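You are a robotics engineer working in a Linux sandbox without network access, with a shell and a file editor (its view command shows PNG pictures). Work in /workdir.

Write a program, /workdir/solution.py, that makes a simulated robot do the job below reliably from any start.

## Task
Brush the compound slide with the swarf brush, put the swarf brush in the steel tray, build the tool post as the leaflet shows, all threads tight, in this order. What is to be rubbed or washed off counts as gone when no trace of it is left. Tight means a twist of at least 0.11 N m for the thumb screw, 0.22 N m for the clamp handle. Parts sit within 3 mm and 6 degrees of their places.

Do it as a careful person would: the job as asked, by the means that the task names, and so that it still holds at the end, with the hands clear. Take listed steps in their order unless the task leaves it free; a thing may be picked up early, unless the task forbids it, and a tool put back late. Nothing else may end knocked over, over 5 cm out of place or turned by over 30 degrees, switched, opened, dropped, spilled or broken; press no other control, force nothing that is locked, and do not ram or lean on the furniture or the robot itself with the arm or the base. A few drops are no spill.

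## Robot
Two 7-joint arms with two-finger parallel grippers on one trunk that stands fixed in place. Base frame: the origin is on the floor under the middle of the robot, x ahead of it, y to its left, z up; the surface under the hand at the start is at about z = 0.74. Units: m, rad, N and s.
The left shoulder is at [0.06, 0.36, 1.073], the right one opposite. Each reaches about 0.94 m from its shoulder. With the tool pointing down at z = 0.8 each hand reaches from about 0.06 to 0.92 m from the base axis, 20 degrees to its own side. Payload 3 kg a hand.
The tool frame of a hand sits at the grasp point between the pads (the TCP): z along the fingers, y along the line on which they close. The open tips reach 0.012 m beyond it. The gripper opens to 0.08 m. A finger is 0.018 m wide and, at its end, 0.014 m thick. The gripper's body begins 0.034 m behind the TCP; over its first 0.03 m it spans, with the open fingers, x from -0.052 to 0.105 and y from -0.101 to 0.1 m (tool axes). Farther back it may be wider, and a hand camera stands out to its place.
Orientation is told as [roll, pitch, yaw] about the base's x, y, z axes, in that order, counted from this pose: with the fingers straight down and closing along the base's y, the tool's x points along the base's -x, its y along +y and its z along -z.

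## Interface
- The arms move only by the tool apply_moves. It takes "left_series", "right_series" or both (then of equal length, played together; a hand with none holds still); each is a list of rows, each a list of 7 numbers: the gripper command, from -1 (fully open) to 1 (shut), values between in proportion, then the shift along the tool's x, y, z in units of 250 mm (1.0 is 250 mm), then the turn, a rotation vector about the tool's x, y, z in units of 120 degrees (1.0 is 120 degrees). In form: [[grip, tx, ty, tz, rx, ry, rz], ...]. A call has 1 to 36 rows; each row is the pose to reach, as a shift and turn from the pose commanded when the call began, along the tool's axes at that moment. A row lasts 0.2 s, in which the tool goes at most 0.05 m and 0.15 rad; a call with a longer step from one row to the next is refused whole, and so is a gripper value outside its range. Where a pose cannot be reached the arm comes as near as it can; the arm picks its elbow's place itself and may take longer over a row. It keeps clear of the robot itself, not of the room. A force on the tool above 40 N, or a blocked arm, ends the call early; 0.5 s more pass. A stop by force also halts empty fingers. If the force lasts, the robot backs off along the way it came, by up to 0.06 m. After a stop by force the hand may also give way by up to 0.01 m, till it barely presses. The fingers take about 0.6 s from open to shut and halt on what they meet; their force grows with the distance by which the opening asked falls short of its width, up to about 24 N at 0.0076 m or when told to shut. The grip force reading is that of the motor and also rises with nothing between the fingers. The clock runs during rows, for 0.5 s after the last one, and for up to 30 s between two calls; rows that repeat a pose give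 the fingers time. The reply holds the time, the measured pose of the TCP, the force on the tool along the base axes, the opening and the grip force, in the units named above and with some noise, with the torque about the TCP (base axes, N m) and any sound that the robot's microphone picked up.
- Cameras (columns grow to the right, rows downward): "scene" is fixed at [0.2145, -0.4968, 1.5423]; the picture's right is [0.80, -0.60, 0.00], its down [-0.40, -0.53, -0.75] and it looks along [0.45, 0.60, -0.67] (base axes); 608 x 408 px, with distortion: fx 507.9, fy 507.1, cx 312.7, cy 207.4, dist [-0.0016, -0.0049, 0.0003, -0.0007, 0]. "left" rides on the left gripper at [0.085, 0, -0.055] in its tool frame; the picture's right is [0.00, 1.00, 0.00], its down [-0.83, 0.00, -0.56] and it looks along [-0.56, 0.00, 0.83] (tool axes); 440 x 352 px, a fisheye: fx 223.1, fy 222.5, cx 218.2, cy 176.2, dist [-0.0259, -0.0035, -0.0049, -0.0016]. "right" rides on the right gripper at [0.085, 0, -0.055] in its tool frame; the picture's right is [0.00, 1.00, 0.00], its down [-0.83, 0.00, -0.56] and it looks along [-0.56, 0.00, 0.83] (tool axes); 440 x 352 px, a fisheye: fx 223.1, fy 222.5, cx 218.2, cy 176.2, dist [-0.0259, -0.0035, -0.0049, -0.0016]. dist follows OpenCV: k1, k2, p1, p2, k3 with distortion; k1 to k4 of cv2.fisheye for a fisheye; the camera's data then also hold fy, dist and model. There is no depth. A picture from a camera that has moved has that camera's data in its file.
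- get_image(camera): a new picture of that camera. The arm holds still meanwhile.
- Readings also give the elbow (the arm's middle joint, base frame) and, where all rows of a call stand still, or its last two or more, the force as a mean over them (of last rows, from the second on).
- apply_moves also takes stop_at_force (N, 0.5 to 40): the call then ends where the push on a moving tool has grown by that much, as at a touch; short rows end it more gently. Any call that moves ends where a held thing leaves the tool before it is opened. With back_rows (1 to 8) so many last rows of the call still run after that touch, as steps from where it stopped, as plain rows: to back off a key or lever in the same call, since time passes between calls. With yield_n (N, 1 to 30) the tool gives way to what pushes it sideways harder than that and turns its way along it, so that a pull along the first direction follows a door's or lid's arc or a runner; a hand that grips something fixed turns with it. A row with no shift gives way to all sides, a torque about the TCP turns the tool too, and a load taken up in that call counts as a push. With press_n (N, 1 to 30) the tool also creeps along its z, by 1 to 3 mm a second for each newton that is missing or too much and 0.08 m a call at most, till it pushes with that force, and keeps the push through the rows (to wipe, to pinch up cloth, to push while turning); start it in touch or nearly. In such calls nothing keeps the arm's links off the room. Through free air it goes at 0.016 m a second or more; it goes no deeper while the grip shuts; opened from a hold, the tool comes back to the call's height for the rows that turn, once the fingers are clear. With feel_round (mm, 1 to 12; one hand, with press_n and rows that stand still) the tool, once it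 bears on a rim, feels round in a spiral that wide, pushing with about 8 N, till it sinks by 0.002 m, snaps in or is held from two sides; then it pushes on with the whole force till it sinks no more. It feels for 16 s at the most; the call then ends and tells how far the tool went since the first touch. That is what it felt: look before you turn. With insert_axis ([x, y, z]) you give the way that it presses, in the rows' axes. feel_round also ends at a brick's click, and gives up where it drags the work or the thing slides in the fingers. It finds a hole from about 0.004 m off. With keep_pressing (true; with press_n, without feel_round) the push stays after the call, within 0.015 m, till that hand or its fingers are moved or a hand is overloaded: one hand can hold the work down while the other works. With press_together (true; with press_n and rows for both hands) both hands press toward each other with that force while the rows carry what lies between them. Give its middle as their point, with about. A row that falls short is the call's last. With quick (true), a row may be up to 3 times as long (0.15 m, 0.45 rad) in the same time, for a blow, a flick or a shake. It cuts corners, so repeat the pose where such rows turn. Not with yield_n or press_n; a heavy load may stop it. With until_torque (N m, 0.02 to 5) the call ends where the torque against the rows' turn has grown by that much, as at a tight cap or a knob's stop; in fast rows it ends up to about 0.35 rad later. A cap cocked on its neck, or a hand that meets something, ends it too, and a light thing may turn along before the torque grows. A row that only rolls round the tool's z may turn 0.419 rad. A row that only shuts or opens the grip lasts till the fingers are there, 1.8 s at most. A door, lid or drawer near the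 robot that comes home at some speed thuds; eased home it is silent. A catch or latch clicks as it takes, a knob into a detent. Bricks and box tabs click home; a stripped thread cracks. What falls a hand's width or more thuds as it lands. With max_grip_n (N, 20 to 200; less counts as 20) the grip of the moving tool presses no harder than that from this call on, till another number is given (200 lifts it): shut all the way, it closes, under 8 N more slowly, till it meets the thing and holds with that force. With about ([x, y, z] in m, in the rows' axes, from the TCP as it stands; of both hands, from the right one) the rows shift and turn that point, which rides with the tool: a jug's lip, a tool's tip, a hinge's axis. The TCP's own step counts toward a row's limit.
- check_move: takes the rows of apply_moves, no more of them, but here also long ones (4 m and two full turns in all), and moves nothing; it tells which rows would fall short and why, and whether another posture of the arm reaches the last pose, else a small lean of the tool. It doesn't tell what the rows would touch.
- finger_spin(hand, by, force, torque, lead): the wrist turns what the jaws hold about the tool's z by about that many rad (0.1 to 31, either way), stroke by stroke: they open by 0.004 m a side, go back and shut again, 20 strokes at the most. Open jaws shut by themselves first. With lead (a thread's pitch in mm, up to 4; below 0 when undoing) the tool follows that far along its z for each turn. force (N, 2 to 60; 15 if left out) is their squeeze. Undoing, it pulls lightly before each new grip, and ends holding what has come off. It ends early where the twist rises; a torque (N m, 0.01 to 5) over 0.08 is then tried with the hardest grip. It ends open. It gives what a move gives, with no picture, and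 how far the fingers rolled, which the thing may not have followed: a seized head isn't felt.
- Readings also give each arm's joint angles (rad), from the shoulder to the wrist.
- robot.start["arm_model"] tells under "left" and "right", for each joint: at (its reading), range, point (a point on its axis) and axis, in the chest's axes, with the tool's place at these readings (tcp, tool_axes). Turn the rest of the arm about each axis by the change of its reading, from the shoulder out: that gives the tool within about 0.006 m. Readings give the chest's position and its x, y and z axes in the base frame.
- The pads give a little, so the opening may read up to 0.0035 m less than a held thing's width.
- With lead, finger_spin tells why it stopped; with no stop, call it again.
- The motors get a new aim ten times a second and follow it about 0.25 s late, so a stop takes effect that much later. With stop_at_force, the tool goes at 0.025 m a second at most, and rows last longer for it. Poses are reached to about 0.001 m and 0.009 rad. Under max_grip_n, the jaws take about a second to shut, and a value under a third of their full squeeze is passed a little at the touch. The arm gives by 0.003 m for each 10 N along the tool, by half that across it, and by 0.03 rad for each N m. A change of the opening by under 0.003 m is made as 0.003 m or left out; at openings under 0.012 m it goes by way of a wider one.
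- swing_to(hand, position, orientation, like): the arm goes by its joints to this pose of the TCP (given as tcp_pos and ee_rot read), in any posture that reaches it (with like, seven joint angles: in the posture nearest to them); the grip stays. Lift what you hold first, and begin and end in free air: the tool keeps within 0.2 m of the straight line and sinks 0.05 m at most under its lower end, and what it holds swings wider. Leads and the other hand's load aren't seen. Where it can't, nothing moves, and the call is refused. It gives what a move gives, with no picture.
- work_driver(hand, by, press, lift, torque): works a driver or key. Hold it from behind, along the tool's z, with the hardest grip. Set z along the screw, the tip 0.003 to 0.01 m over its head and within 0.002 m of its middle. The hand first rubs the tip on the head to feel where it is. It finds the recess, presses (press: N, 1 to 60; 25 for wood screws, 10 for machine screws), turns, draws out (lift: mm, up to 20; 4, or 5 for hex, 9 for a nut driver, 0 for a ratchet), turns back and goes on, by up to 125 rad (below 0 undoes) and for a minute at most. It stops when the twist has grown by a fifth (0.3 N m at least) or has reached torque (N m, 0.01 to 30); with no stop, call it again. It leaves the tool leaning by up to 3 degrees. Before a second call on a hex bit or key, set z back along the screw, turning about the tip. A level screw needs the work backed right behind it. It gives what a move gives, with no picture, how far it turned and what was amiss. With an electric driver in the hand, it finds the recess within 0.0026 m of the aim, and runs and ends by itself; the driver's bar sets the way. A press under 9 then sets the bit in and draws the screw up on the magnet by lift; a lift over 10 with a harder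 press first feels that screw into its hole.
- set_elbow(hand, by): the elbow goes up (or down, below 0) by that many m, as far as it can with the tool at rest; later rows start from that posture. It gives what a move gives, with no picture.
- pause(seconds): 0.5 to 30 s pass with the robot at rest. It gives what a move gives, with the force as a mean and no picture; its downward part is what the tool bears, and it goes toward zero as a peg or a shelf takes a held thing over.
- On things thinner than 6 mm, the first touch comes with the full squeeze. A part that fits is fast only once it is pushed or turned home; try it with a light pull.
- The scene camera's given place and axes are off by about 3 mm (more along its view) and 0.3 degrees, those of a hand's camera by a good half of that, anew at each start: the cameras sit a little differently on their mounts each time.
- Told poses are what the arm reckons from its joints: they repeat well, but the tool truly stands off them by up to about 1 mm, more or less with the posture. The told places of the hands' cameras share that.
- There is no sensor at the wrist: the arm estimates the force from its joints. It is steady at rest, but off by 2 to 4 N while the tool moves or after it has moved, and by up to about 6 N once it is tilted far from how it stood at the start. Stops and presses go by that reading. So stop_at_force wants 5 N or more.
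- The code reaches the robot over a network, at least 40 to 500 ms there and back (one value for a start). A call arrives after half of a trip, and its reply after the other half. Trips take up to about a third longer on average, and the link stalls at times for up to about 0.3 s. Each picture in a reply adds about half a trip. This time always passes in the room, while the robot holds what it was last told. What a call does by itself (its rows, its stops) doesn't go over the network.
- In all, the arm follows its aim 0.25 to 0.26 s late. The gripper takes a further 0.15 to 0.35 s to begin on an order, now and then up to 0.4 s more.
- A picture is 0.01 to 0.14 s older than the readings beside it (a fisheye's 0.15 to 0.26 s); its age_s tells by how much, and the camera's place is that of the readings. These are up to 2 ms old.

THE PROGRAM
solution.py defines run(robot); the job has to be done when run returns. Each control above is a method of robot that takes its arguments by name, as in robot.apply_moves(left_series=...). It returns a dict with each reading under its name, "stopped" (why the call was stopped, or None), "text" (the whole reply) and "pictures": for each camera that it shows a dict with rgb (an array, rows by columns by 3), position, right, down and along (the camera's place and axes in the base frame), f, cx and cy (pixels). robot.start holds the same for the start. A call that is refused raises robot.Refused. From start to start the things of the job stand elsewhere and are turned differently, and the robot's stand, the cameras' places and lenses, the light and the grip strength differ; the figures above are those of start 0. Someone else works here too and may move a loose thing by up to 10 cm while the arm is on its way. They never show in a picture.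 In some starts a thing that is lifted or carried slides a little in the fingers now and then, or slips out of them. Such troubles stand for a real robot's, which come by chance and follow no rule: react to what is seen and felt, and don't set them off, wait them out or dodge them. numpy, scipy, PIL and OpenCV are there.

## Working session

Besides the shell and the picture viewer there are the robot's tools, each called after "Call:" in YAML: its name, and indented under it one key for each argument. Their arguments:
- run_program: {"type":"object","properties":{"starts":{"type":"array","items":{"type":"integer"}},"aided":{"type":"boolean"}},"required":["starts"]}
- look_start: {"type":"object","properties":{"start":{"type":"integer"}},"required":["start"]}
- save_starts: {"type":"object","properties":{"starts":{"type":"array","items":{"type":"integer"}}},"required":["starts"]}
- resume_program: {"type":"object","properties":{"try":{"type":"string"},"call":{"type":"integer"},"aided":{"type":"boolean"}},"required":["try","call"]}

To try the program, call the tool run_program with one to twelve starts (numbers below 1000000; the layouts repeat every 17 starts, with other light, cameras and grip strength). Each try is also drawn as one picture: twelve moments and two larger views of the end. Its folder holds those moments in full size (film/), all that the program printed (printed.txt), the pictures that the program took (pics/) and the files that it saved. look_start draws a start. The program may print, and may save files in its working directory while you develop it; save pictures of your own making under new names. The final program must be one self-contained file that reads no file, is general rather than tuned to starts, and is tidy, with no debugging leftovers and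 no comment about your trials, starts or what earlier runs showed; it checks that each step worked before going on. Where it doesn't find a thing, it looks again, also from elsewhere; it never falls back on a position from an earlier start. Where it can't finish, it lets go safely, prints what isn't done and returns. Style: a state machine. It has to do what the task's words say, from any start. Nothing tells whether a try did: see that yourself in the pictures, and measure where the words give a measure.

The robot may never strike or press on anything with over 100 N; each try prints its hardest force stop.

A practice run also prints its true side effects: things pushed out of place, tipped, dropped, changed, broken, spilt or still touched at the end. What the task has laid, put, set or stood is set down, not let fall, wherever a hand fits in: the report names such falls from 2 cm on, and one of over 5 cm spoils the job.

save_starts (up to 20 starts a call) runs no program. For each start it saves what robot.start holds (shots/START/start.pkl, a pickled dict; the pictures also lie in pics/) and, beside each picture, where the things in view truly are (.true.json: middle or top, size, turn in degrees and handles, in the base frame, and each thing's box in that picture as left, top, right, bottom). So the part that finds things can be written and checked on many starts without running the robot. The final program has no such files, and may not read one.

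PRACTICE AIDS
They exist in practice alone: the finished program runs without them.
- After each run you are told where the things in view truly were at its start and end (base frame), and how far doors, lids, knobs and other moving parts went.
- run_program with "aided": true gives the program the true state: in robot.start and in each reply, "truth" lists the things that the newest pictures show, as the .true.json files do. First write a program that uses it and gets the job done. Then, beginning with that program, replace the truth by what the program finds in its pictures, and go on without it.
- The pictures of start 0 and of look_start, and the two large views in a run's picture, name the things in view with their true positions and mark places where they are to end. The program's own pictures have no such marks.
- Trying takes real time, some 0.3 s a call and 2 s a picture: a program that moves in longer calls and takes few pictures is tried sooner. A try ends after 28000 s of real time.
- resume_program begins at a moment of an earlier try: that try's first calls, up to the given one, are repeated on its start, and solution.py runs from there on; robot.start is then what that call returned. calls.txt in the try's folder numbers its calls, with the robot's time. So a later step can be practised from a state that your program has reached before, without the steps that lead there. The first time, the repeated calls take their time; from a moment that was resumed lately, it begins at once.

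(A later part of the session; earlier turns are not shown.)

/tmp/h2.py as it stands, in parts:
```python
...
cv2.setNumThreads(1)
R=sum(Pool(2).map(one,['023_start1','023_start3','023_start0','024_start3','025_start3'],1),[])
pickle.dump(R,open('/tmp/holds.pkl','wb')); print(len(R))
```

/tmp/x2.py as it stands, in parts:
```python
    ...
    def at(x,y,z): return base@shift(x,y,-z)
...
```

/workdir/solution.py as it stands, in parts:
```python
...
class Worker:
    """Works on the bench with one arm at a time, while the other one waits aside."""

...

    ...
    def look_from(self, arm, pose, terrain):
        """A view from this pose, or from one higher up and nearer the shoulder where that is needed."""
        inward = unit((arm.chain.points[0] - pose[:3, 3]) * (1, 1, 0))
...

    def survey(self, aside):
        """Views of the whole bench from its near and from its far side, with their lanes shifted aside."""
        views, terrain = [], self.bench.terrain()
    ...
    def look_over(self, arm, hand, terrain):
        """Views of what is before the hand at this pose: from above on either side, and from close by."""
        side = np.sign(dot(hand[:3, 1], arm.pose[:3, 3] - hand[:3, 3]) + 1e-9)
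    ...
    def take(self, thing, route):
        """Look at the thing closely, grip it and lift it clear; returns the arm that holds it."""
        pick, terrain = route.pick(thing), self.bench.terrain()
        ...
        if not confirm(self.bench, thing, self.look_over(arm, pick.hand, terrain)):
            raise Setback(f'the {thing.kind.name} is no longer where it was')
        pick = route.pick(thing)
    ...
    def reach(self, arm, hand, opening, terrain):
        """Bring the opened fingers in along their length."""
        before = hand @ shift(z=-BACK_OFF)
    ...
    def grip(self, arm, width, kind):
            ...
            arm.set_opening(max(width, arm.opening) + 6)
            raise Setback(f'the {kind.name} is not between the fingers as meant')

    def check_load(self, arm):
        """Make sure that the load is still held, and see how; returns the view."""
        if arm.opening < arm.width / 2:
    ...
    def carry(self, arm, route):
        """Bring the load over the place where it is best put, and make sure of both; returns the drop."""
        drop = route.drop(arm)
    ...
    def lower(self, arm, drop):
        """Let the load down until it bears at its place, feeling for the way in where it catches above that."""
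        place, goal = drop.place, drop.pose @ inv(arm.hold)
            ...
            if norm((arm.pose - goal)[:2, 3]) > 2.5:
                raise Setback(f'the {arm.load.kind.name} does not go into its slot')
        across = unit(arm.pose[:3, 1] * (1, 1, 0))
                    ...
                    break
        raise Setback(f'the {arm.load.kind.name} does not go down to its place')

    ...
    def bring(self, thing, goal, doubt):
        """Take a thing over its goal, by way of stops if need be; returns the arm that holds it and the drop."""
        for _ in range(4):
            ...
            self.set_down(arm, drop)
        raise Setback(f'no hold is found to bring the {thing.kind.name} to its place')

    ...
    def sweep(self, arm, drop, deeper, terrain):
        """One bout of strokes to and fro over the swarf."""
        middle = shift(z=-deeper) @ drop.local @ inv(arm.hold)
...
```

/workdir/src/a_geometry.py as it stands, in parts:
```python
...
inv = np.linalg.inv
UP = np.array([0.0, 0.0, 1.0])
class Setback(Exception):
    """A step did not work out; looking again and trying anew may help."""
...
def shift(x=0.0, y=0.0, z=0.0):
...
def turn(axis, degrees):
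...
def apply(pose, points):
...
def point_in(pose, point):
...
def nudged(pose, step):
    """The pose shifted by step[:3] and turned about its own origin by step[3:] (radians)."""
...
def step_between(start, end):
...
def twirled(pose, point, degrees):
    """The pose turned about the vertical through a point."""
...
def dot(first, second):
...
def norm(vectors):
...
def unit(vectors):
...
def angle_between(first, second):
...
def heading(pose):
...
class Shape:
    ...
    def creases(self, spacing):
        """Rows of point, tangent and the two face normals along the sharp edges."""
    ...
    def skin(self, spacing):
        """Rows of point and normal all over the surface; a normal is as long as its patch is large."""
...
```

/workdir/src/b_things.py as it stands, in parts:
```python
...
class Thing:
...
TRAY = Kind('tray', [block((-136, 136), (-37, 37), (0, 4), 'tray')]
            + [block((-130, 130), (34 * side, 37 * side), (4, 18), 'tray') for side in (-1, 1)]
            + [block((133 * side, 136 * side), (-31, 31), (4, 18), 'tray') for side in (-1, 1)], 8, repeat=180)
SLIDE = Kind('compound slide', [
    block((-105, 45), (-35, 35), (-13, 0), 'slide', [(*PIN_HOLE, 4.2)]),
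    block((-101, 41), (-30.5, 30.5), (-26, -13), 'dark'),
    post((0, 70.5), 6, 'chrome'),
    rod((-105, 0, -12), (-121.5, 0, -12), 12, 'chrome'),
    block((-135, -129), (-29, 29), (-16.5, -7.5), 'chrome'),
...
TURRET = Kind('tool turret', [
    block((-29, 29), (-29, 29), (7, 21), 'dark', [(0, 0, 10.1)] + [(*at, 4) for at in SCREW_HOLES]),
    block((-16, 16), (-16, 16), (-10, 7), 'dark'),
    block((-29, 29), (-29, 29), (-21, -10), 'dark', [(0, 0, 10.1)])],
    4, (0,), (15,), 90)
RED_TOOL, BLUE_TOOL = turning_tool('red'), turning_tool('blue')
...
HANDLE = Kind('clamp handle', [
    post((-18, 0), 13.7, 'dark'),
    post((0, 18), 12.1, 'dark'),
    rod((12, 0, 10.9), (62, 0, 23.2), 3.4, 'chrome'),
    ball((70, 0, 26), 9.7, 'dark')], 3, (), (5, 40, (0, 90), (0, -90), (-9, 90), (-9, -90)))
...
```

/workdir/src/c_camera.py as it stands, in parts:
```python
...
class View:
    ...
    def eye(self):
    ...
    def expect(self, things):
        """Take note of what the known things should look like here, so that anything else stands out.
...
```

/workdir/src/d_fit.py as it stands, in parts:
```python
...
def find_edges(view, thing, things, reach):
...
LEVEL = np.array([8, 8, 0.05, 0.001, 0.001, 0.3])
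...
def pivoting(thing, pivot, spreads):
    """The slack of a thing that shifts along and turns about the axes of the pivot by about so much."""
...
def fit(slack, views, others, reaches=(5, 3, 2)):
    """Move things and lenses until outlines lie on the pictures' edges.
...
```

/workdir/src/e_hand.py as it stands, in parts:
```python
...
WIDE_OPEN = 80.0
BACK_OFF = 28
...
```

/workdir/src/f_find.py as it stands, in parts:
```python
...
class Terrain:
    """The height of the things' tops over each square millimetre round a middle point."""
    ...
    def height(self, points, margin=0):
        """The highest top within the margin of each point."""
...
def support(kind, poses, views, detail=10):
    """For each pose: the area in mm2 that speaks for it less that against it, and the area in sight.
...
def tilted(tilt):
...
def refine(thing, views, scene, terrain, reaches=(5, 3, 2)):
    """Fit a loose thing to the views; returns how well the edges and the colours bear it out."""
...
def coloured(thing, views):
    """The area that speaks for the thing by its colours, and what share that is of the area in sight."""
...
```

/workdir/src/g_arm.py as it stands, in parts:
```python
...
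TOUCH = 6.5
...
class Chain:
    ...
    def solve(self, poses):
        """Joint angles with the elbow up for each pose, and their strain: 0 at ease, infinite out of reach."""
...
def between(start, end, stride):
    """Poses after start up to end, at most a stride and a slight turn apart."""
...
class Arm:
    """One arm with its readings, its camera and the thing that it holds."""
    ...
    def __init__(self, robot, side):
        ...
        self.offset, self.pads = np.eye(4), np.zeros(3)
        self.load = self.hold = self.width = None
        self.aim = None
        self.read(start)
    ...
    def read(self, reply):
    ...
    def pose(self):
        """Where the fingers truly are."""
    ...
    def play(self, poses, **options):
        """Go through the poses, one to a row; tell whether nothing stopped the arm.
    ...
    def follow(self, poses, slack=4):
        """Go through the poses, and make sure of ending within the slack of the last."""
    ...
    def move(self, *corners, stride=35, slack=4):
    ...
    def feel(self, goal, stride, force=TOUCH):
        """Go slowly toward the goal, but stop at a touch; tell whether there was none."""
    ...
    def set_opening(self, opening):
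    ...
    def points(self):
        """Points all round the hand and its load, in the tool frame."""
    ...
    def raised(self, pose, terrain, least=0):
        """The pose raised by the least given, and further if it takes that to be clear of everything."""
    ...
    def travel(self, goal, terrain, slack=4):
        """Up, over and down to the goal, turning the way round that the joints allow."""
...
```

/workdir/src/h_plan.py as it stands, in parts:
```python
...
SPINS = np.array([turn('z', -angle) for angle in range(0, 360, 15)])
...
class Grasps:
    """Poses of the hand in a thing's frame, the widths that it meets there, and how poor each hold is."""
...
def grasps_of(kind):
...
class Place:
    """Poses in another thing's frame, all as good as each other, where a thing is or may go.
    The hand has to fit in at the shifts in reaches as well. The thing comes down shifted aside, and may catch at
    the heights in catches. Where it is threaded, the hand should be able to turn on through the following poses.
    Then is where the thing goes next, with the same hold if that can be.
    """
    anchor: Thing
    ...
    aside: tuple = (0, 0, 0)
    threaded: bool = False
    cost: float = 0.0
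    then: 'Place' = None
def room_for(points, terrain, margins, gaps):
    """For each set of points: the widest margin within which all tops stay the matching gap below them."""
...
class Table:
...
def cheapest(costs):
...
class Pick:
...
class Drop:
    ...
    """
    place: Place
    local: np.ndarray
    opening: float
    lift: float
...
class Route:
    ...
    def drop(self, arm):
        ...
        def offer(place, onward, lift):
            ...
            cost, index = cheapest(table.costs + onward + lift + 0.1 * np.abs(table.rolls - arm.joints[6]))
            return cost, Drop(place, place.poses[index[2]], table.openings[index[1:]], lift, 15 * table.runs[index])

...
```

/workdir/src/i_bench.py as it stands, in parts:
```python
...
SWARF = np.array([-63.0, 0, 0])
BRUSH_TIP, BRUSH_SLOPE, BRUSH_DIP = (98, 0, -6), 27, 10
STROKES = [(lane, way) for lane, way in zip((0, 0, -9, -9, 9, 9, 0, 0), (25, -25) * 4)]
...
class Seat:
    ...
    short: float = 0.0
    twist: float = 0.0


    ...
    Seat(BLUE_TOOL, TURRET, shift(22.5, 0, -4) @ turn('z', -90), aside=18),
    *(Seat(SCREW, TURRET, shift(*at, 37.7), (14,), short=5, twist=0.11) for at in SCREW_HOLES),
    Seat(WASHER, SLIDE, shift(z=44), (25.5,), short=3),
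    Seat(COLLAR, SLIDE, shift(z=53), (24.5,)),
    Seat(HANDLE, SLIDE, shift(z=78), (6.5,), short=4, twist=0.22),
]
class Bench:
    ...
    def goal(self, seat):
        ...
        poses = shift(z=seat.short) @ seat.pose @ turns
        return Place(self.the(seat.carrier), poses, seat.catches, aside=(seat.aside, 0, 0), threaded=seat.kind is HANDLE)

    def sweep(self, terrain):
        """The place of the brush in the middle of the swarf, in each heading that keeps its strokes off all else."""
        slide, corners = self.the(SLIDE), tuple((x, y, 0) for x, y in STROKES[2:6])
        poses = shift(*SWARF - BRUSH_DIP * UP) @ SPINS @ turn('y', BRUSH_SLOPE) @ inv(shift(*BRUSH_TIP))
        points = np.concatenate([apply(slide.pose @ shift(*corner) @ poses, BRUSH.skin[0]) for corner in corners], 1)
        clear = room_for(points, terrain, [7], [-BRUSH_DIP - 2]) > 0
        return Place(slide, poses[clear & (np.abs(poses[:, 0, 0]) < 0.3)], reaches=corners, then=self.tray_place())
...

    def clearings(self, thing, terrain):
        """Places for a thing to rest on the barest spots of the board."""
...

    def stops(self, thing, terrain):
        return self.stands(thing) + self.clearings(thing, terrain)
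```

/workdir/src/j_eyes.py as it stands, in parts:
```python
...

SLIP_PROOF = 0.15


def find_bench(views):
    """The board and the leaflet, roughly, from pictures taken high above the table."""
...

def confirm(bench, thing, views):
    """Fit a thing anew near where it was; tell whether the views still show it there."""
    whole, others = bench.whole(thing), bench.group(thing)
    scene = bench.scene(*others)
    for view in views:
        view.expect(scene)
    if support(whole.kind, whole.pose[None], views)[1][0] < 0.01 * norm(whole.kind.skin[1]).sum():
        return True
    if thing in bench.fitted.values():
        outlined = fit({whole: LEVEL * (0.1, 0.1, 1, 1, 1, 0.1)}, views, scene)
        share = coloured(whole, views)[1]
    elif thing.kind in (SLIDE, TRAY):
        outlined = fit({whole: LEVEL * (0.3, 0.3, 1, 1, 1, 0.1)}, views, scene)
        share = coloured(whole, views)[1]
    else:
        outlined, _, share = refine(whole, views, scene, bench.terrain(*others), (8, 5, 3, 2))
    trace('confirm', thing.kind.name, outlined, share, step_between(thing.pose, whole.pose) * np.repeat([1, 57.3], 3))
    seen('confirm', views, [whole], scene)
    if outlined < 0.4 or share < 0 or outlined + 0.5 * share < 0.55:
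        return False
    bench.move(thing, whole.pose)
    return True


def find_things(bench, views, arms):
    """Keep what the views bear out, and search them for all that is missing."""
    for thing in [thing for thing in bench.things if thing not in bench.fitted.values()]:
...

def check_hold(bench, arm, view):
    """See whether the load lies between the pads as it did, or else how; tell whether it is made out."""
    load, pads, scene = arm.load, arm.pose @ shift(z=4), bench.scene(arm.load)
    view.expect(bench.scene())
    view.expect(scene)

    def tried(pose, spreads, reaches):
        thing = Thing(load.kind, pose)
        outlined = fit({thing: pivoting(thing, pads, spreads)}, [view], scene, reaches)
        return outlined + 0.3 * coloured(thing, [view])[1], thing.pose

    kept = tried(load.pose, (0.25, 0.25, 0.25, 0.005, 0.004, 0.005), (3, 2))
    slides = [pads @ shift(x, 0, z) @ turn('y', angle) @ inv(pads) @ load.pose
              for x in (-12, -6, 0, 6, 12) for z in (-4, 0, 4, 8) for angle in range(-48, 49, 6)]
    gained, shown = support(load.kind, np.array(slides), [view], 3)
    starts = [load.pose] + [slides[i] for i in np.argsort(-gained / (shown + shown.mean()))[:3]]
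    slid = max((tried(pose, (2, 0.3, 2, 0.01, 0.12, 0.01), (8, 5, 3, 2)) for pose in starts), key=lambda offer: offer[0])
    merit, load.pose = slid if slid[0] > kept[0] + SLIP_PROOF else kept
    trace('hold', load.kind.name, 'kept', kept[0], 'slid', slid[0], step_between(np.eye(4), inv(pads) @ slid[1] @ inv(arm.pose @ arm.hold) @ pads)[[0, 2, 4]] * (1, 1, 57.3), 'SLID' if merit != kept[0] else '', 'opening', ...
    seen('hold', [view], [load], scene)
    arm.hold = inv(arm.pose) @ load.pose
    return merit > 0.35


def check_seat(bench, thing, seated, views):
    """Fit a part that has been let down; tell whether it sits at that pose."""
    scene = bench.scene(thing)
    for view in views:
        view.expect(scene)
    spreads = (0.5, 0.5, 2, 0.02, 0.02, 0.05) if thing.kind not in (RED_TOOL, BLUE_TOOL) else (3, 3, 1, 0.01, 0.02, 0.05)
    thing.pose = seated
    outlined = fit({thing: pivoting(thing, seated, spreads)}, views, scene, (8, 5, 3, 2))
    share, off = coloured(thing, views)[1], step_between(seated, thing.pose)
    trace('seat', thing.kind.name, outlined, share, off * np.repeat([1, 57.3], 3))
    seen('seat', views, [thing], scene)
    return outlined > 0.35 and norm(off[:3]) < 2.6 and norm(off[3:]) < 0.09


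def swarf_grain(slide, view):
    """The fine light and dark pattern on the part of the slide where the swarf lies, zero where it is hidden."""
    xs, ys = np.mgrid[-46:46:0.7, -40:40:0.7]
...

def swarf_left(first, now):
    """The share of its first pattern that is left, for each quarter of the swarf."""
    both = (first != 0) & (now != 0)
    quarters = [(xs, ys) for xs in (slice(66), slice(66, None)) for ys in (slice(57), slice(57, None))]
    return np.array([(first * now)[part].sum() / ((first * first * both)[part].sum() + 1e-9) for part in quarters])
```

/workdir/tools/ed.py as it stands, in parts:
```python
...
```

```bash
cd /workdir && sed -i "s/,'024_start3','025_start3'\]/]/" /tmp/h2.py && export OMP_NUM_THREADS=1 OPENBLAS_NUM_THREADS=1; time python3 /tmp/h2.py && cat > /tmp/h3.py <<'EOF'
import pickle,numpy as np
np.set_printoptions(precision=2,suppress=True,linewidth=170)
R=pickle.load(open('/tmp/holds.pkl','rb'))
for run,n,name,op,A in R:
    k=A[0]
    m=((A[:,0]-0.35)*np.minimum(A[:,3]/k[3],1)+0.35)+0.3*A[:,1]/(np.maximum(A[:,2],k[2])+1)
    pen=0.012*np.hypot(A[:,4],A[:,5])+0.003*abs(A[:,6])
    i=1+np.argmax((m-pen)[1:])
    if (m-pen)[i]-m[0]>0.04 or m[0]<0.45 or k[7]>2.5 and 'brush' not in name: print(run[-1],n,name[-6:],op,f'kept {m[0]:.2f} n{k[3]:.0f} e{k[7]:.1f} | slid {m[i]:.2f} gain {(m-pen)[i]-m[0]:.2f} n{A[i,3]:.0f}',A[i,4:7].round(1),f'e{A[i,7]:.1f}')
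EOF
python3 /tmp/h3.py
```

```text
74
1 47  screw 16.6 kept 0.86 n46 e2.2 | slid 0.91 gain 0.05 n46 [-0.4 -0.2  0.5] e2.4
1 70  brush 23.0 kept 0.65 n133 e4.2 | slid 0.78 gain 0.11 n135 [-1.6 -0.7  0.8] e3.6
1 74  brush 23.0 kept 0.55 n133 e3.7 | slid 0.64 gain 0.07 n133 [-1.3 -0.5  1.9] e3.5
1 81  brush 17.0 kept 0.48 n119 e6.6 | slid 0.77 gain 0.26 n107 [-2.2 -0.3 -2.7] e4.7
1 88  brush 17.0 kept 0.42 n119 e6.0 | slid 0.69 gain 0.24 n107 [-1.7 -0.5 -3. ] e4.5
1 95  brush 17.0 kept 0.43 n119 e5.5 | slid 0.71 gain 0.25 n107 [-2.  -0.5 -3.1] e4.0
1 97  brush 17.0 kept 0.55 n119 e6.0 | slid 0.64 gain 0.06 n119 [-2.   0.1  1.3] e5.0
1 100  brush 17.0 kept 0.54 n119 e5.8 | slid 0.66 gain 0.09 n110 [-1.9 -0.8 -1.3] e5.1
1 175 ex pin 6.7 kept 0.38 n18 e0.8 | slid 0.76 gain 0.27 n37 [  0.    0.1 -36. ] e7.6
1 177 ex pin 6.7 kept 0.53 n18 e2.0 | slid 0.83 gain 0.29 n17 [-0.3 -0.2 -3.2] e1.3
1 252 d tool 11.5 kept 0.91 n56 e2.4 | slid 1.05 gain 0.13 n56 [-0.1  0.5 -1.5] e1.4
1 347  screw 6.2 kept 0.76 n21 e0.6 | slid 0.82 gain 0.05 n21 [-0.1  0.5  0.3] e0.8
1 349  screw 6.2 kept 0.40 n21 e2.3 | slid 0.62 gain 0.20 n25 [0.6 0.7 1.5] e2.0
1 369  screw 16.6 kept 0.83 n55 e0.4 | slid 0.93 gain 0.10 n56 [ 0.5  0.5 -0.1] e0.4
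1 508  screw 16.6 kept 0.62 n51 e1.2 | slid 0.72 gain 0.07 n52 [ 1.   1.  -1.3] e0.5
1 557  screw 16.8 kept 0.61 n48 e0.9 | slid 0.76 gain 0.14 n50 [ 0.  -1.   0.1] e1.6
1 559  screw 16.8 kept 0.65 n48 e1.0 | slid 0.84 gain 0.17 n50 [-0.6 -0.7  1.3] e1.2
1 562  screw 16.8 kept 0.71 n48 e0.9 | slid 0.85 gain 0.13 n50 [ 0.  -0.9  0.2] e1.6
1 613  screw 16.8 kept 0.57 n48 e2.4 | slid 0.73 gain 0.14 n50 [-0.3 -0.8  2.1] e2.4
1 615  screw 16.8 kept 0.16 n48 e1.9 | slid 0.40 gain 0.22 n48 [-0.5 -0.5 -1.9] e2.6
1 618  screw 16.8 kept 0.57 n48 e2.4 | slid 0.72 gain 0.14 n50 [-0.4 -1.1  0.6] e2.9
1 669  screw 17.0 kept 0.65 n52 e2.0 | slid 0.80 gain 0.14 n51 [ 0.2 -0.8 -2.2] e2.3
1 671  screw 17.0 kept 0.38 n55 e2.3 | slid 0.60 gain 0.20 n55 [-0.5 -0.8 -0.2] e2.6
1 674  screw 17.0 kept 0.64 n55 e1.7 | slid 0.84 gain 0.18 n55 [-0.6 -0.8  0.6] e1.9
1 725  screw 16.8 kept 0.59 n50 e1.3 | slid 0.75 gain 0.15 n50 [-0.2 -0.8  2.3] e1.7
1 727  screw 16.8 kept 0.22 n50 e1.6 | slid 0.53 gain 0.29 n51 [-0.6 -0.7 -1.7] e2.4
3 93  brush 22.700000000000003 kept 0.60 n121 e3.8 | slid 0.72 gain 0.11 n118 [ 0.3 -0.6  0.1] e4.4
3 95  brush 22.700000000000003 kept 0.44 n121 e3.2 | slid 0.61 gain 0.16 n119 [0.  0.1 0.6] e3.2
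3 97  brush 22.700000000000003 kept 0.59 n122 e2.9 | slid 0.68 gain 0.09 n121 [ 0.6 -0.1  0.5] e3.6
3 104  brush 17.0 kept 0.43 n90 e5.7 | slid 0.56 gain 0.11 n84 [ 0.7 -1.4 -0.5] e7.2
3 111  brush 17.0 kept 0.49 n88 e6.5 | slid 0.59 gain 0.08 n84 [ 0.7 -1.4  0.2] e8.1
3 118  brush 17.0 kept 0.46 n89 e6.1 | slid 0.57 gain 0.09 n84 [ 0.3 -1.5 -0.2] e7.5
3 125  brush 17.0 kept 0.49 n89 e5.7 | slid 0.58 gain 0.08 n84 [ 0.4 -0.9 -0.9] e6.5
3 134  brush 17.0 kept 0.46 n89 e5.8 | slid 0.53 gain 0.06 n84 [ 0.5  0.4 -0.2] e5.8
3 332 ex pin 6.4 kept 0.67 n22 e0.7 | slid 0.81 gain 0.12 n22 [ 0.7  1.1 -3.6] e1.5
3 334 ex pin 6.4 kept 0.57 n22 e0.7 | slid 0.78 gain 0.19 n22 [ 0.7  0.9 -2.1] e1.4
3 355 sleeve 19.2 kept 0.90 n57 e0.8 | slid 0.96 gain 0.04 n59 [-0.6  0.3  1.6] e0.8
3 357 sleeve 19.2 kept 0.80 n57 e1.0 | slid 0.86 gain 0.05 n58 [-0.7  0.3  1.5] e1.0
3 408 d tool 11.799999999999999 kept 0.72 n61 e0.3 | slid 0.79 gain 0.06 n61 [-0.5 -0.9  0.1] e1.2
3 459  screw 16.6 kept 0.74 n30 e0.7 | slid 0.87 gain 0.05 n16 [-4.2  3.8  5.8] e5.9
3 462  screw 16.6 kept 0.68 n30 e0.9 | slid 0.86 gain 0.16 n27 [-0.3  1.   2.4] e1.9
3 524  screw 17.0 kept 0.65 n50 e0.2 | slid 0.74 gain 0.08 n48 [-0.2 -0.1 -3.1] e1.1
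3 526  screw 17.0 kept 0.54 n50 e0.6 | slid 0.64 gain 0.09 n48 [ 0.1  0.1 -2.5] e0.2
3 610  screw 18.599999999999998 kept 0.26 n70 e11.9 | slid 0.30 gain 0.02 n70 [ 0.5  0.5 -0.7] e12.1
3 612  screw 18.599999999999998 kept 0.33 n70 e11.7 | slid 0.39 gain 0.03 n58 [0.9 0.6 5.9] e12.6
3 614  screw 18.599999999999998 kept 0.39 n70 e11.3 | slid 0.39 gain 0.00 n70 [-0.2 -0.1 -0.2] e11.2
0 47  screw 16.8 kept 0.65 n36 e0.7 | slid 0.78 gain 0.10 n38 [0.6 0.2 3.1] e0.9
0 68  brush 23.2 kept 0.75 n125 e1.9 | slid 0.89 gain 0.12 n124 [ 0.8 -1.3  0.7] e3.3
0 72  brush 23.2 kept 0.73 n124 e0.9 | slid 0.80 gain 0.06 n123 [ 0.9 -1.2  0.8] e2.5
0 79  brush 23.2 kept 0.63 n124 e2.6 | slid 0.82 gain 0.16 n114 [ 0.7 -0.9 -3. ] e3.0
0 86  brush 23.2 kept 0.36 n123 e3.8 | slid 0.59 gain 0.17 n120 [-0.   4.2 -2.5] e2.0
0 92  brush 23.2 kept 0.39 n123 e6.4 | slid 0.66 gain 0.08 n82 [  5.8   6.4 -27. ] e8.8
0 94  brush 23.2 kept 0.32 n123 e7.3 | slid 0.59 gain 0.08 n83 [  7.9   3.3 -28.3] e7.9
real	0m17.519s
user	0m27.873s
sys	0m1.437s
```

```bash
cd /workdir && ls runs/023_start1/v017[5-7]* runs/023_start3/v033[2-4]* runs/023_start1/v0615* runs/023_start1/v0727* && python3 tools/cat.py 4 runs/023_start1/v017[5-7]*hold* runs/023_start3/v033[2-4]*hold* runs/023_start1/v0615*hold* runs/023_start1/v0727*hold* runs/023_start3/v0459*hold* runs/023_start1/v0349*hold*
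```

```text
runs/023_start1/v0175_hold_pin_39.png
runs/023_start1/v0177_confirm_slide_41.png
runs/023_start1/v0177_hold_pin_40.png
runs/023_start1/v0615_confirm_turret_114.png
runs/023_start1/v0615_hold_screw_113.png
runs/023_start1/v0727_confirm_turret_142.png
runs/023_start1/v0727_hold_screw_141.png
runs/023_start3/v0332_hold_pin_97.png
runs/023_start3/v0334_confirm_slide_99.png
runs/023_start3/v0334_hold_pin_98.png
```

View /workdir/view/a.png

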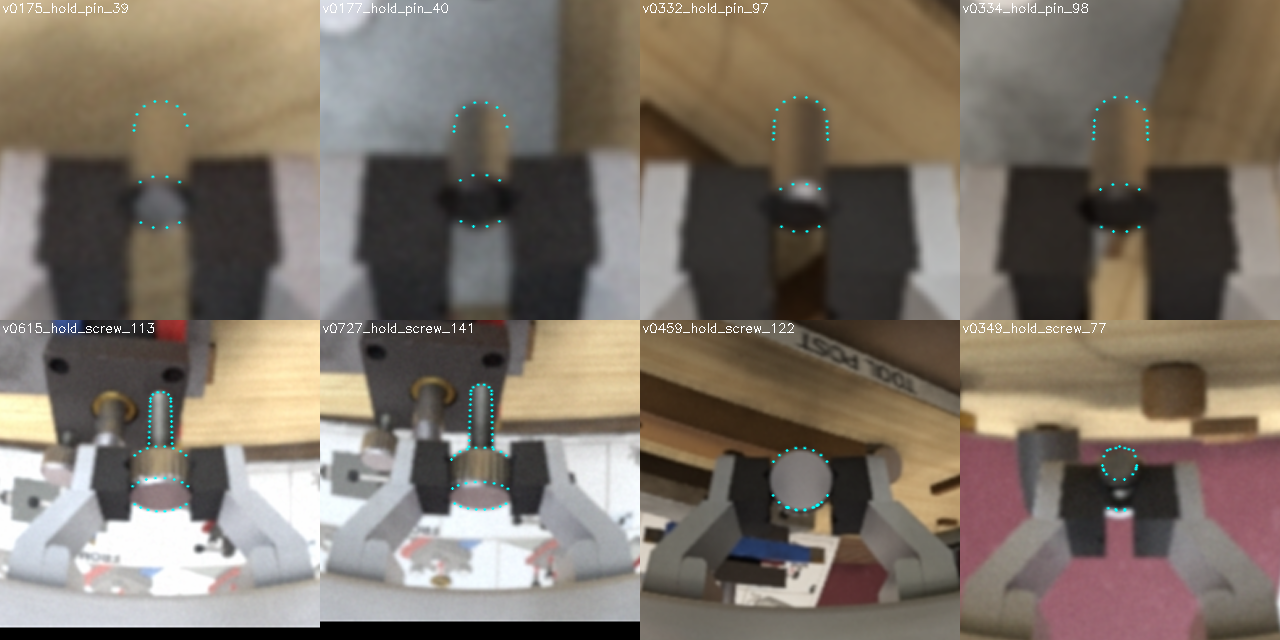

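```bash
cd /workdir && cat > /tmp/e2.py <<'EOF'
exec(open('/workdir/tools/ed.py').read())
sub('g_arm.py',"self.load = self.hold = self.width = None\n        self.aim = None","self.load = self.grasped = self.hold = self.width = self.aim = None")
# ---- eyes
sub('j_eyes.py',"SLIP_PROOF = 0.15\n\n\n","")
between('j_eyes.py',"def confirm(bench","def find_things",'''def confirm(bench, thing, views):
    """Fit a thing anew near where it was; tell whether the views still show it there."""
    whole, others = bench.whole(thing), bench.group(thing)
    scene = bench.scene(*others)
    for view in views:
        view.expect(scene)
    if support(whole.kind, whole.pose[None], views)[1][0] < 0.01 * norm(whole.kind.skin[1]).sum():
        return True
    if thing in bench.fitted.values():
        offers = [Thing(whole.kind, whole.pose @ turn('z', angle)) for angle in (0, -4, 4)]
        merits = [fit({offer: LEVEL * (0.12, 0.12, 1, 1, 1, 0.15)}, views, scene) for offer in offers]
        outlined, whole = max(merits), offers[np.argmax(merits)]
    elif thing.kind in (SLIDE, TRAY):
        outlined = fit({whole: LEVEL * (0.3, 0.3, 1, 1, 1, 0.1)}, views, scene)
    else:
        outlined = refine(whole, views, scene, bench.terrain(*others), (8, 5, 3, 2))[0]
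    share = coloured(whole, views)[1]
    trace('confirm', thing.kind.name, outlined, share, step_between(thing.pose, whole.pose) * np.repeat([1, 57.3], 3))
    seen('confirm', views, [whole], scene)
    if outlined + 0.3 * max(share, -0.6) < (0.55 if len(views) > 1 else 0.45) or outlined < 0.35:
        return False
    bench.move(thing, whole.pose)
    return True


''')
between('j_eyes.py',"def check_hold(bench","def swarf_grain",'''def check_hold(bench, arm, view):
    """Find how the load lies between the pads: as it was grasped, unless the view speaks clearly for a slip."""
    load, pads, scene = arm.load, arm.pose @ shift(z=4), bench.scene(arm.load)
    grasped = Thing(load.kind, arm.pose @ arm.grasped)
    view.expect(scene)

    def in_sight(thing):
        return len(find_edges(view, thing, scene + [thing], 2).points)

    def tried(pose, spreads, reaches):
        thing = Thing(load.kind, pose)
        outlined = fit({thing: pivoting(thing, pads, spreads)}, [view], scene, reaches)
        slip = step_between(pads, thing.pose @ inv(grasped.pose) @ pads)
        merit = (outlined - 0.35 + 0.3 * coloured(thing, [view])[1]) * min(in_sight(thing) / (in_sight(grasped) + 1), 1)
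        return merit - 0.012 * norm(slip[:3]) - 0.25 * norm(slip[3:]), thing.pose

    slides = [pads @ shift(x, 0, z) @ turn('y', angle) @ inv(pads) @ grasped.pose
              for x in (-10, -5, 0, 5, 10) for z in (-4, 0, 4, 8) for angle in range(-42, 43, 6)]
    gained, shown = support(load.kind, np.array(slides), [view], 3)
    starts = [grasped.pose, load.pose] + [slides[i] for i in np.argsort(-gained / (shown + shown.mean()))[:3]]
    kept = tried(grasped.pose, (0.3, 0.3, 0.3, 0.005, 0.005, 0.005), (3, 2))
    slid = max((tried(pose, (2, 0.3, 2, 0.01, 0.12, 0.01), (8, 5, 3, 2)) for pose in starts), key=lambda offer: offer[0])
    moved = norm(apply(slid[1] - grasped.pose, load.kind.skin[0])).max()
    load.pose = (slid if slid[0] > kept[0] + 0.15 and moved > 2 else kept)[1]
    trace('hold', load.kind.name, 'kept', kept[0], 'slid', slid[0], step_between(np.eye(4), inv(pads) @ slid[1] @ inv(grasped.pose) @ pads)[[0, 2, 4]] * (1, 1, 57.3), 'SLID' if load.pose is slid[1] else '', 'opening', arm.opening)
    seen('hold', [view], [load], scene)
    arm.hold = inv(arm.pose) @ load.pose


def check_seat(bench, thing, seated, views):
    """Fit a part that should sit at this pose; tell whether it does."""
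    scene = bench.scene(*bench.group(thing))
    for view in views:
        view.expect(scene)
    spreads = (3, 3, 1, 0.01, 0.02, 0.05) if thing.kind in (RED_TOOL, BLUE_TOOL) else (0.5, 0.5, 2, 0.02, 0.02, 0.05)
    found = Thing(thing.kind, seated)
    outlined = fit({found: pivoting(found, seated, spreads)}, views, scene, (8, 5, 3, 2))
    off = step_between(seated, found.pose)
    trace('seat', thing.kind.name, outlined, coloured(found, views)[1], off * np.repeat([1, 57.3], 3))
    seen('seat', views, [found], scene)
    thing.pose = nudged(seated, off * (1, 1, 0, 0, 0, 1))
    return outlined > 0.35 and norm(off[:3]) < 2.8 and norm(off[3:]) < 0.1


''')
between('j_eyes.py',"def swarf_left(",None,'''def swarf_left(first, now):
    """The share of its first pattern that is left in the worst quarter of the swarf; what is hidden counts as left."""
    both = (first != 0) & (now != 0)
    quarters = [(xs, ys) for xs in (slice(66), slice(66, None)) for ys in (slice(57), slice(57, None))]
    shares = [(first * now)[part].sum() / (first * first * both)[part].sum() if both[part].sum() > 300 else 1.0
              for part in quarters if np.count_nonzero(first[part]) > 600]
    trace('swarf left', np.array(shares), [int(both[part].sum()) for part in quarters])
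    return max(shares, default=1.0)
''')
# ---- plan
sub('h_plan.py',"""    the heights in catches. Where it is threaded, the hand should be able to turn on through the following poses.
    Then is where the thing goes next, with the same hold if that can be.
""","""    the heights in catches; where it is keyed, it takes a turn to get past the last of them. Where it is threaded,
    the hand should be able to turn on through the following poses. Then is where the thing goes next, with the
    same hold if that can be.
""")
sub('h_plan.py',"    threaded: bool = False\n","    keyed: bool = False\n    threaded: bool = False\n")
sub('h_plan.py',"    place: Place\n    local: np.ndarray\n","    route: 'Route'\n    place: Place\n    local: np.ndarray\n")
sub('h_plan.py',"return cost, Drop(place, place.poses[index[2]], table.openings[index[1:]], lift, 15 * table.runs[index])","return cost, Drop(self, place, place.poses[index[2]], table.openings[index[1:]], lift, 15 * table.runs[index])")
# ---- bench
sub('i_bench.py',"(98, 0, -6), 27, 10","(98, 0, -6), 30, 13")
sub('i_bench.py',"""and how tight it is to be turned there.\"\"\"""","""and how it gets there.

    A threaded part stops short of its seat, and takes about so many turns to reach the twist (N m) that it needs.
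    \"\"\"""")
sub('i_bench.py',"    twist: float = 0.0\n","    turns: float = 0.0\n    twist: float = 0.0\n")
sub('i_bench.py',"short=5, twist=0.11)","short=5, turns=4, twist=0.11)")
sub('i_bench.py',"short=4, twist=0.22)","short=4, turns=2, twist=0.22)")
sub('i_bench.py',"""        return Place(self.the(seat.carrier), poses, seat.catches, aside=(seat.aside, 0, 0), threaded=seat.kind is HANDLE)""",
"""        return Place(self.the(seat.carrier), poses, seat.catches, aside=(seat.aside, 0, 0),
                     keyed=seat.kind is TURRET, threaded=seat.kind is HANDLE)""")
sub('i_bench.py',"corners = self.the(SLIDE), tuple((x, y, 0) for x, y in STROKES[2:6])","corners = self.the(SLIDE), tuple((x, y, -DEEPEST) for x, y in STROKES[2:6])")
sub('i_bench.py',"clear = room_for(points, terrain, [7], [-BRUSH_DIP - 2]) > 0","clear = room_for(points + DEEPEST * UP, terrain, [7], [-BRUSH_DIP - 2]) > 0")
sub('i_bench.py',"BRUSH_TIP, BRUSH_SLOPE, BRUSH_DIP = (98, 0, -6), 30, 13","BRUSH_TIP, BRUSH_SLOPE, BRUSH_DIP, DEEPEST = (98, 0, -6), 30, 13, 9")
EOF
python3 /tmp/e2.py
cat > src/k_work.py <<'EOF'


# ---------------------------------------------------------------- taking, placing and turning

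DOWN = turn('y', 180)
SURVEY_LANES = {'left': (260, 130, 0), 'right': (-390, -260, -130)}
PITCH = 1.5
# Where else to try when a part lands on a rim: along the line of sight, which is less sure, and across it.
PECKS = np.array(sorted(((1.7 * (x + y % 2 / 2), 1.45 * y) for x in range(-4, 5) for y in range(-2, 3)),
                        key=lambda at: np.hypot(at[0], 1.6 * at[1]))[1:31])


class Worker:
    """Works on the bench with one arm at a time, while the other one waits aside."""

    def __init__(self, robot):
        self.arms = [Arm(robot, 'left'), Arm(robot, 'right')]
        self.out, self.bench = list(self.arms), None

    def park(self, arm):
        if arm in self.out:
            terrain = self.bench.terrain(arm.load) if self.bench else Terrain(arm.pose[:3, 3], [])
            arm.travel(shift(470, 500 if arm.side == 'left' else -500, 1060) @ DOWN, terrain, 60)
            self.out.remove(arm)

    def use(self, arm):
        for other in self.arms:
            if other is not arm:
                self.park(other)
        self.out = [arm]

    def look(self, arm):
        view = arm.view()
        view.expect(self.bench.scene())
        return view

    def look_from(self, arm, pose):
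        """A view from this pose, or from one higher up and nearer the shoulder where that is needed."""
        inward, terrain = unit((arm.chain.points[0] - pose[:3, 3]) * (1, 1, 0)), self.bench.terrain()
        poses = np.array([arm.raised(shift(*inward * way) @ pose, terrain) for way in range(0, 200, 20)])
        arm.travel(poses[np.argmin(arm.chain.solve(poses)[1] + 0.25 * np.arange(len(poses)))], terrain, 60)
        return self.look(arm)

    def survey(self, aside):
        """Views of the whole bench from its near and from its far side, with their lanes shifted aside."""
        views = []
        for arm in sorted(self.arms, key=lambda arm: arm not in self.out):
            self.use(arm)
            arm.set_opening(WIDE_OPEN)
            lanes = SURVEY_LANES[arm.side]
            poses = [shift(-85, y + aside, 135) @ DOWN for y in lanes]
            poses += [shift(17, y + aside, 130) @ turn('y', -15) @ turn('z', 180) @ DOWN for y in lanes[::-1]]
            views += [self.look_from(arm, self.bench.board.pose @ pose) for pose in poses]
        return views

    def look_over(self, arm, hand):
        """Views of what is before the hand at this pose: from above on either side, and from close by."""
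        side = np.sign(dot(hand[:3, 1], arm.pose[:3, 3] - hand[:3, 3]) + 1e-9)
        poses = [shift(z=80) @ hand @ shift(y=80 * way) for way in (side, -side)]
        return [self.look_from(arm, pose) for pose in poses + [shift(z=25) @ hand @ shift(z=-BACK_OFF)]]

    def locate(self, thing, views):
        if not confirm(self.bench, thing, views):
            raise Setback(f'the {thing.kind.name} is no longer where it was')

    def take(self, thing, route):
        """Look at the thing closely, grip it and lift it clear; returns the arm that holds it."""
        pick = route.pick(thing)
        self.use(pick.arm)
        pick.arm.set_opening(max(pick.opening, 40))
        self.locate(thing, self.look_over(pick.arm, pick.hand))
        pick = route.pick(thing)
        arm = pick.arm
        self.reach(arm, pick.hand, pick.opening)
        self.grip(arm, pick.width, thing.kind)
        missed = point_in(inv(arm.pose), pick.hand[:3, 3]) * (1, 0, 1)
        arm.load, arm.width = thing, pick.width
        arm.hold = arm.grasped = shift(*missed) @ pick.hold
        arm.move(shift(z=12) @ arm.pose, arm.raised(arm.pose, route.terrain, 20), stride=12)
        self.feel_load(arm)
        return arm

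    def reach(self, arm, hand, opening):
        """Bring the opened fingers in along their length."""
        self.use(arm)
        before, terrain = hand @ shift(z=-BACK_OFF), self.bench.terrain()
        arm.set_opening(opening)
        arm.travel(arm.raised(before, terrain), terrain, 20)
        arm.move(before, stride=20)
        arm.feel(hand, 3, TOUCH + 2)
        trace('reached', arm.stopped or '', point_in(inv(arm.pose), hand[:3, 3]))
        if norm((arm.pose - hand)[:3, 3]) > 2.5:
            raise Setback('the fingers do not get round the thing')

    def grip(self, arm, width, kind):
        opened = arm.asked
        arm.set_opening(0)
        trace('grip', kind.name, arm.opening, 'for', width, arm.force)
        if not width - 3.5 < arm.opening < width + 0.3:
            arm.set_opening(max(opened, arm.opening + 6))
            raise Setback(f'the {kind.name} is not between the fingers as meant')

    @staticmethod
    def feel_load(arm):
        if abs(arm.opening + 1 - arm.width) > 4:
            raise Setback(f'the {arm.load.kind.name} has slipped in the fingers')

    def check_load(self, arm):
        """Make sure that the load is still held, and see how; returns the view."""
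        self.feel_load(arm)
        view = self.look(arm)
        check_hold(self.bench, arm, view)
        return view

    def carry(self, arm, route):
        """Bring the load over the place where it is best put, and make sure of both; returns the drop."""
        def hand():
            return shift(*drop.place.anchor.pose[:3, :3] @ drop.place.aside) @ drop.pose @ inv(arm.hold)

        drop = route.drop(arm)
        for _ in range(3):
            planned = hand()
            arm.travel(arm.raised(planned, route.terrain), route.terrain, 20)
            view = self.check_load(arm)
            if drop.place.anchor is not self.bench.board:
                self.locate(drop.place.anchor, [view])
            change = step_between(planned, hand())
            if norm(change[:3]) < 3 and norm(change[3:]) < 0.08:
                break
            drop = route.drop(arm)
        return drop

    def bring(self, thing, goal, doubt):
        """Take a thing over its goal, by way of stops if need be; returns the arm that holds it and the drop."""
        for _ in range(4):
            terrain = self.bench.terrain(thing)
            route = Route(thing.kind, goal, self.bench.stops(thing, terrain), terrain, self.arms, doubt)
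            arm = next((arm for arm in self.arms if arm.load is thing), None) or self.take(thing, route)
            drop = self.carry(arm, route)
            if drop.place is goal:
                return arm, drop
            self.set_down(arm, drop)
        raise Setback(f'no hold is found to bring the {thing.kind.name} to its place')

    def lower(self, arm, drop):
        """Let the load down until it bears at its place, feeling for the way in where it catches above that."""
        place, goal = drop.place, drop.pose @ inv(arm.hold)
        start, free = shift(*place.anchor.pose[:3, :3] @ place.aside) @ goal, max(place.catches, default=8) + 7
        arm.move(shift(z=max(arm.pose[2, 3] - goal[2, 3], free)) @ start, shift(z=free + 12) @ start, shift(z=free) @ start)
        if any(place.aside):
            self.slide_in(arm, shift(z=2.5) @ start, shift(z=2.5) @ goal)
        across = unit(goal[:3, 1] * (1, 1, 0))
        shifts = iter([shift(*aside) for aside in PECKS @ [np.cross(across, UP), across]])
        twirls = iter([twirled(np.eye(4), drop.pose[:3, 3], way * angle) for angle in (2, 4, 6, 8) for way in (1, -1)])
        aim, jams = goal, 0
        while (height := self.sink(arm, aim, place.catches)) > drop.lift + (3.5 if place.catches else 15):
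            rims = [catch for catch in place.catches if abs(height - catch) < 3]
            if rims and place.keyed and rims[0] == place.catches[-1]:
                aim = self.peck(arm, (change @ goal for change in twirls), height)
            elif rims:
                aim = self.peck(arm, (change @ goal for change in shifts), height)
            elif place.catches and (jams := jams + 1) < 3:
                aim = self.peck(arm, itertools.chain([aim], (change @ goal for change in shifts)), height)
            else:
                raise Setback(f'the {arm.load.kind.name} does not go down to its place')
        if place.catches:
            self.check_load(arm)
            if norm(arm.load.place - drop.pose[:3, 3]) > drop.lift + 7 or angle_between(arm.load.pose[:3, 2], drop.pose[:3, 2]) > 20:
                raise Setback(f'the {arm.load.kind.name} has given way in the fingers')

    @staticmethod
    def slide_in(arm, start, end):
        arm.feel(start, 4)
        arm.feel(end, 1.5)
        trace('slid in', arm.stopped, (arm.pose - end)[:3, 3], arm.force)
        if norm((arm.pose - end)[:3, 3]) > 2.5:
            raise Setback(f'the {arm.load.kind.name} does not go into its slot')

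    @staticmethod
    def sink(arm, aim, catches):
        """Go down, slowest past the catches, until the load bears or is past the aim; returns the height over that."""
        heights = [arm.pose[2, 3] - aim[2, 3]]
        while heights[-1] > -4:
            heights.append(heights[-1] - (0.7 if any(-3 < heights[-1] - catch < 5 for catch in (*catches, 0)) else 2.2))
        arm.play([shift(z=height) @ aim for height in heights + heights[-1:]], stop_at_force=TOUCH)
        trace('sank', (arm.stopped or 'free')[:18], (arm.pose - aim)[:3, 3], arm.force, arm.opening)
        return arm.pose[2, 3] - aim[2, 3]

    @staticmethod
    def peck(arm, aims, height):
        """Try the aims gently in turn, from a rim at this height; returns the first at which the load goes in."""
        for aim in aims:
            arm.follow([shift(z=3) @ arm.pose] * 2 + [shift(z=height + 2) @ aim] * 3)
            free = arm.play([shift(z=height - depth) @ aim for depth in (0, 1.2, 2.4, 2.4, 2.4)], stop_at_force=TOUCH)
            trace('peck', (arm.pose - aim)[:3, 3] - height * UP, arm.force, free)
            if free and arm.pose[2, 3] - aim[2, 3] < height - 1.6:
                return aim
        raise Setback(f'the {arm.load.kind.name} does not find its way in')

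    @staticmethod
    def let_go(arm, opening):
        arm.set_opening(opening)
        arm.load = None
        arm.move(arm.pose @ shift(z=-BACK_OFF), stride=10, slack=10)

    def set_down(self, arm, drop):
        thing = arm.load
        self.lower(arm, drop)
        self.let_go(arm, drop.opening)
        thing.pose = drop.pose

    def put_away(self, arm, doubt):
        """Set the load down at a stop, or, if it is not held as it should be, by touch on a bare spot."""
        thing, terrain = arm.load, self.bench.terrain(arm.load)
        arm.move(arm.raised(arm.pose, terrain, 10), stride=10, slack=30)
        stops = self.bench.stops(thing, terrain)
        try:
            self.feel_load(arm)
            self.set_down(arm, self.carry(arm, Route(thing.kind, stops[0], stops[1:], terrain, self.arms, doubt)))
        except Setback:
            spots = apply(self.bench.board.pose, self.bench.bare_spots(terrain))
            spot = min(spots, key=lambda spot: norm(spot - arm.chain.points[0]))
            hand = shift(*spot) @ turn('z', heading(arm.pose @ DOWN)) @ DOWN
            arm.travel(arm.raised(hand, terrain, 60), terrain, 20)
            arm.feel(hand, 2.5)
            self.let_go(arm, arm.opening + 12)

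    def look_at_swarf(self, arm, vantage, terrain):
        slide = self.bench.the(SLIDE)
        arm.travel(arm.raised(slide.pose @ vantage, terrain), terrain, 60)
        view = self.check_load(arm)
        self.locate(slide, [view])
        view.expect(self.bench.scene())
        return swarf_grain(slide, view)

    @staticmethod
    def sweep(arm, drop, deeper):
        """One bout of strokes to and fro over the swarf."""
        slide, terrain = drop.place.anchor, drop.route.terrain
        middle = shift(z=-deeper) @ drop.local @ inv(arm.hold)
        arm.travel(arm.raised(slide.pose @ middle, terrain), terrain, 20)
        arm.move(slide.pose @ middle, stride=10, slack=10)
        arm.move(*[slide.pose @ shift(*corner) @ middle for corner in [*STROKES, (0, 0)]], stride=16, slack=10)
        arm.move(shift(z=40) @ arm.pose, stride=16, slack=20)

    @staticmethod
    def twirl(arm, middle, angle, pitch=0.0):
        """Turn the hand clockwise about the vertical through a point, sinking by the pitch for each turn."""
        angles = np.linspace(0, angle, int(abs(angle) // (20 if arm.pose[2, 2] < -0.9995 else 8)) + 2)[1:]
        arm.follow([shift(z=-pitch * part / 360) @ twirled(arm.pose, middle, -part) for part in [*angles, angle, angle]])

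    def plan_stroke(self, part, doubt):
        """How to take a threaded part and how far to turn it then."""
        grasps = grasps_of(part.kind)
        upright = (grasps.poses[:, 2, 2] < -0.78) & (grasps.widths == grasps.widths[0])
        grasps = Grasps(grasps.poses[upright], grasps.widths[upright], grasps.costs[upright])
        table = Table(Place(part, SPINS, threaded=True), grasps, self.bench.terrain(part), self.arms)
        costs = table.costs + (grasps.costs + doubt(*table.costs.shape[:2]))[..., None]
        costs += [[[2 * (arm not in self.out)]] for arm in self.arms]
        cost, index = cheapest(costs[..., :1 if part.kind.repeat else None])
        if np.isinf(cost):
            raise Setback(f'no way is found to turn the {part.kind.name}')
        opening = np.roll(table.openings[index[1]], -index[2])[:table.runs[index] + 1].min()
        trace('plan stroke', self.arms[index[0]].side, cost, 'tilt', angle_between(table.hands[index[1:]][:3, 2], -UP), 'run', 15 * table.runs[index], 'opening', opening, grasps.poses[index[1]][:3, 3], heading(grasps.poses[index[1]]))
        pick = Pick(self.arms[index[0]], table.hands[index[1:]], opening, inv(grasps.poses[index[1]]), grasps.widths[0])
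        return pick, 15 * table.runs[index]

    def stroke(self, pick, part, run):
        """Grip, turn the part on and open again; returns the twist that the fingers bore at the end."""
        arm = pick.arm
        self.grip(arm, pick.width, part.kind)
        self.twirl(arm, part.place, run, PITCH)
        bearing, force = arm.torque[2], arm.force
        arm.set_opening(pick.opening)
        trace('stroke', part.kind.name, run, 'twist', bearing - arm.torque[2], 'torque', bearing, 'force', force - arm.force)
        part.pose = twirled(part.pose, part.place, -run)
        return bearing - arm.torque[2]

    def swing_back(self, pick, part, run):
        """Return the open fingers round a round part to where their stroke begins."""
        angles = np.linspace(run, 0, int(run // (20 if pick.hand[2, 2] < -0.9995 else 8)) + 2)[1:]
        pick.arm.follow([twirled(pick.hand, part.place, -angle) for angle in [*angles, 0, 0]])
EOF
cat > /tmp/e3.py <<'EOF'
exec(open('/workdir/tools/ed.py').read())
between('i_bench.py',"    def clearings(self","    def stops(self",'''    def bare_spots(self, terrain):
        """The barest spot on either half of the board, in the board's frame."""
        spots = np.dstack([*np.mgrid[-140:141:4.0, -360:361:4.0], np.zeros((71, 181))])
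        bare = np.abs(terrain.height(apply(self.board.pose, spots), 2) - self.board.place[2]) < 1
        room = 4 * ndimage.distance_transform_edt(np.pad(bare, 1))[1:-1, 1:-1]
        merit = np.minimum(room, 55) - 0.15 * np.maximum(spots[..., 0], 0) - 0.03 * np.abs(spots[..., 1])
        return [spots[half][merit[half].argmax()] for half in (spots[..., 1] > 0, spots[..., 1] < 0)]

    def clearings(self, kind, terrain):
        """Places for a thing to rest on the bare spots."""
        places = []
        for spot, rest in itertools.product(self.bare_spots(terrain), kind.rests):
            poses = SPINS @ tilted(rest) if rest % 180 == 0 else np.concatenate(SPINS[:, None] @ tilted(rest) @ SPINS[::12])
            lowest = apply(poses[0], kind.creases[:, 0])[:, 2].min()
            poses = shift(*spot - lowest * UP) @ poses
            poses = poses[room_for(apply(self.board.pose @ poses, kind.skin[0]), terrain, [7], [-1.5]) > 0]
            if len(poses) and rest != 180:
                places.append(Place(self.board, poses, cost=1.5))
        return places

''')
sub('i_bench.py',"self.clearings(thing, terrain)","self.clearings(thing.kind, terrain)")
EOF
python3 /tmp/e3.py; cat src/i_bench.py | sed -n 1,45p
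```

```text
# ---------------------------------------------------------------- what is known of the bench

TIERS = ([TRAY, SLIDE, BRUSH, RED_TOOL, BLUE_TOOL], [TURRET], [HANDLE], [SLEEVE, WASHER, COLLAR, PIN] + [SCREW] * 4)
SWARF = np.array([-63.0, 0, 0])
BRUSH_TIP, BRUSH_SLOPE, BRUSH_DIP, DEEPEST = (98, 0, -6), 30, 13, 9
STROKES = [(lane, way) for lane, way in zip((0, 0, -9, -9, 9, 9, 0, 0), (25, -25) * 4)]


@dataclass(eq=False)
class Seat:
    """Where a part belongs, in the frame of the thing that carries it, and how it gets there.

    A threaded part stops short of its seat, and takes about so many turns to reach the twist (N m) that it needs.
    """
    kind: Kind
    carrier: Kind
    pose: np.ndarray
    catches: tuple = ()
    aside: float = 0.0
    short: float = 0.0
    turns: float = 0.0
    twist: float = 0.0


SEATS = [
    Seat(PIN, SLIDE, shift(*PIN_HOLE, -2), (12.5,)),
    Seat(SLEEVE, SLIDE, shift(z=20.5), (70.5,)),
    Seat(TURRET, SLIDE, shift(z=21), (70.5, 41, 8.5)),
    Seat(RED_TOOL, TURRET, shift(-22.5, 0, -4) @ turn('z', 90), aside=-18),
    Seat(BLUE_TOOL, TURRET, shift(22.5, 0, -4) @ turn('z', -90), aside=18),
    *(Seat(SCREW, TURRET, shift(*at, 37.7), (14,), short=5, turns=4, twist=0.11) for at in SCREW_HOLES),
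    Seat(WASHER, SLIDE, shift(z=44), (25.5,), short=3),
    Seat(COLLAR, SLIDE, shift(z=53), (24.5,)),
    Seat(HANDLE, SLIDE, shift(z=78), (6.5,), short=4, turns=2, twist=0.22),
]


class Bench:
    """The board, the leaflet and the loose things; fitted holds the parts that sit in their seats."""

    def __init__(self, board, leaflet):
        self.board, self.leaflet = board, leaflet
        self.things, self.fitted = [], {}
```

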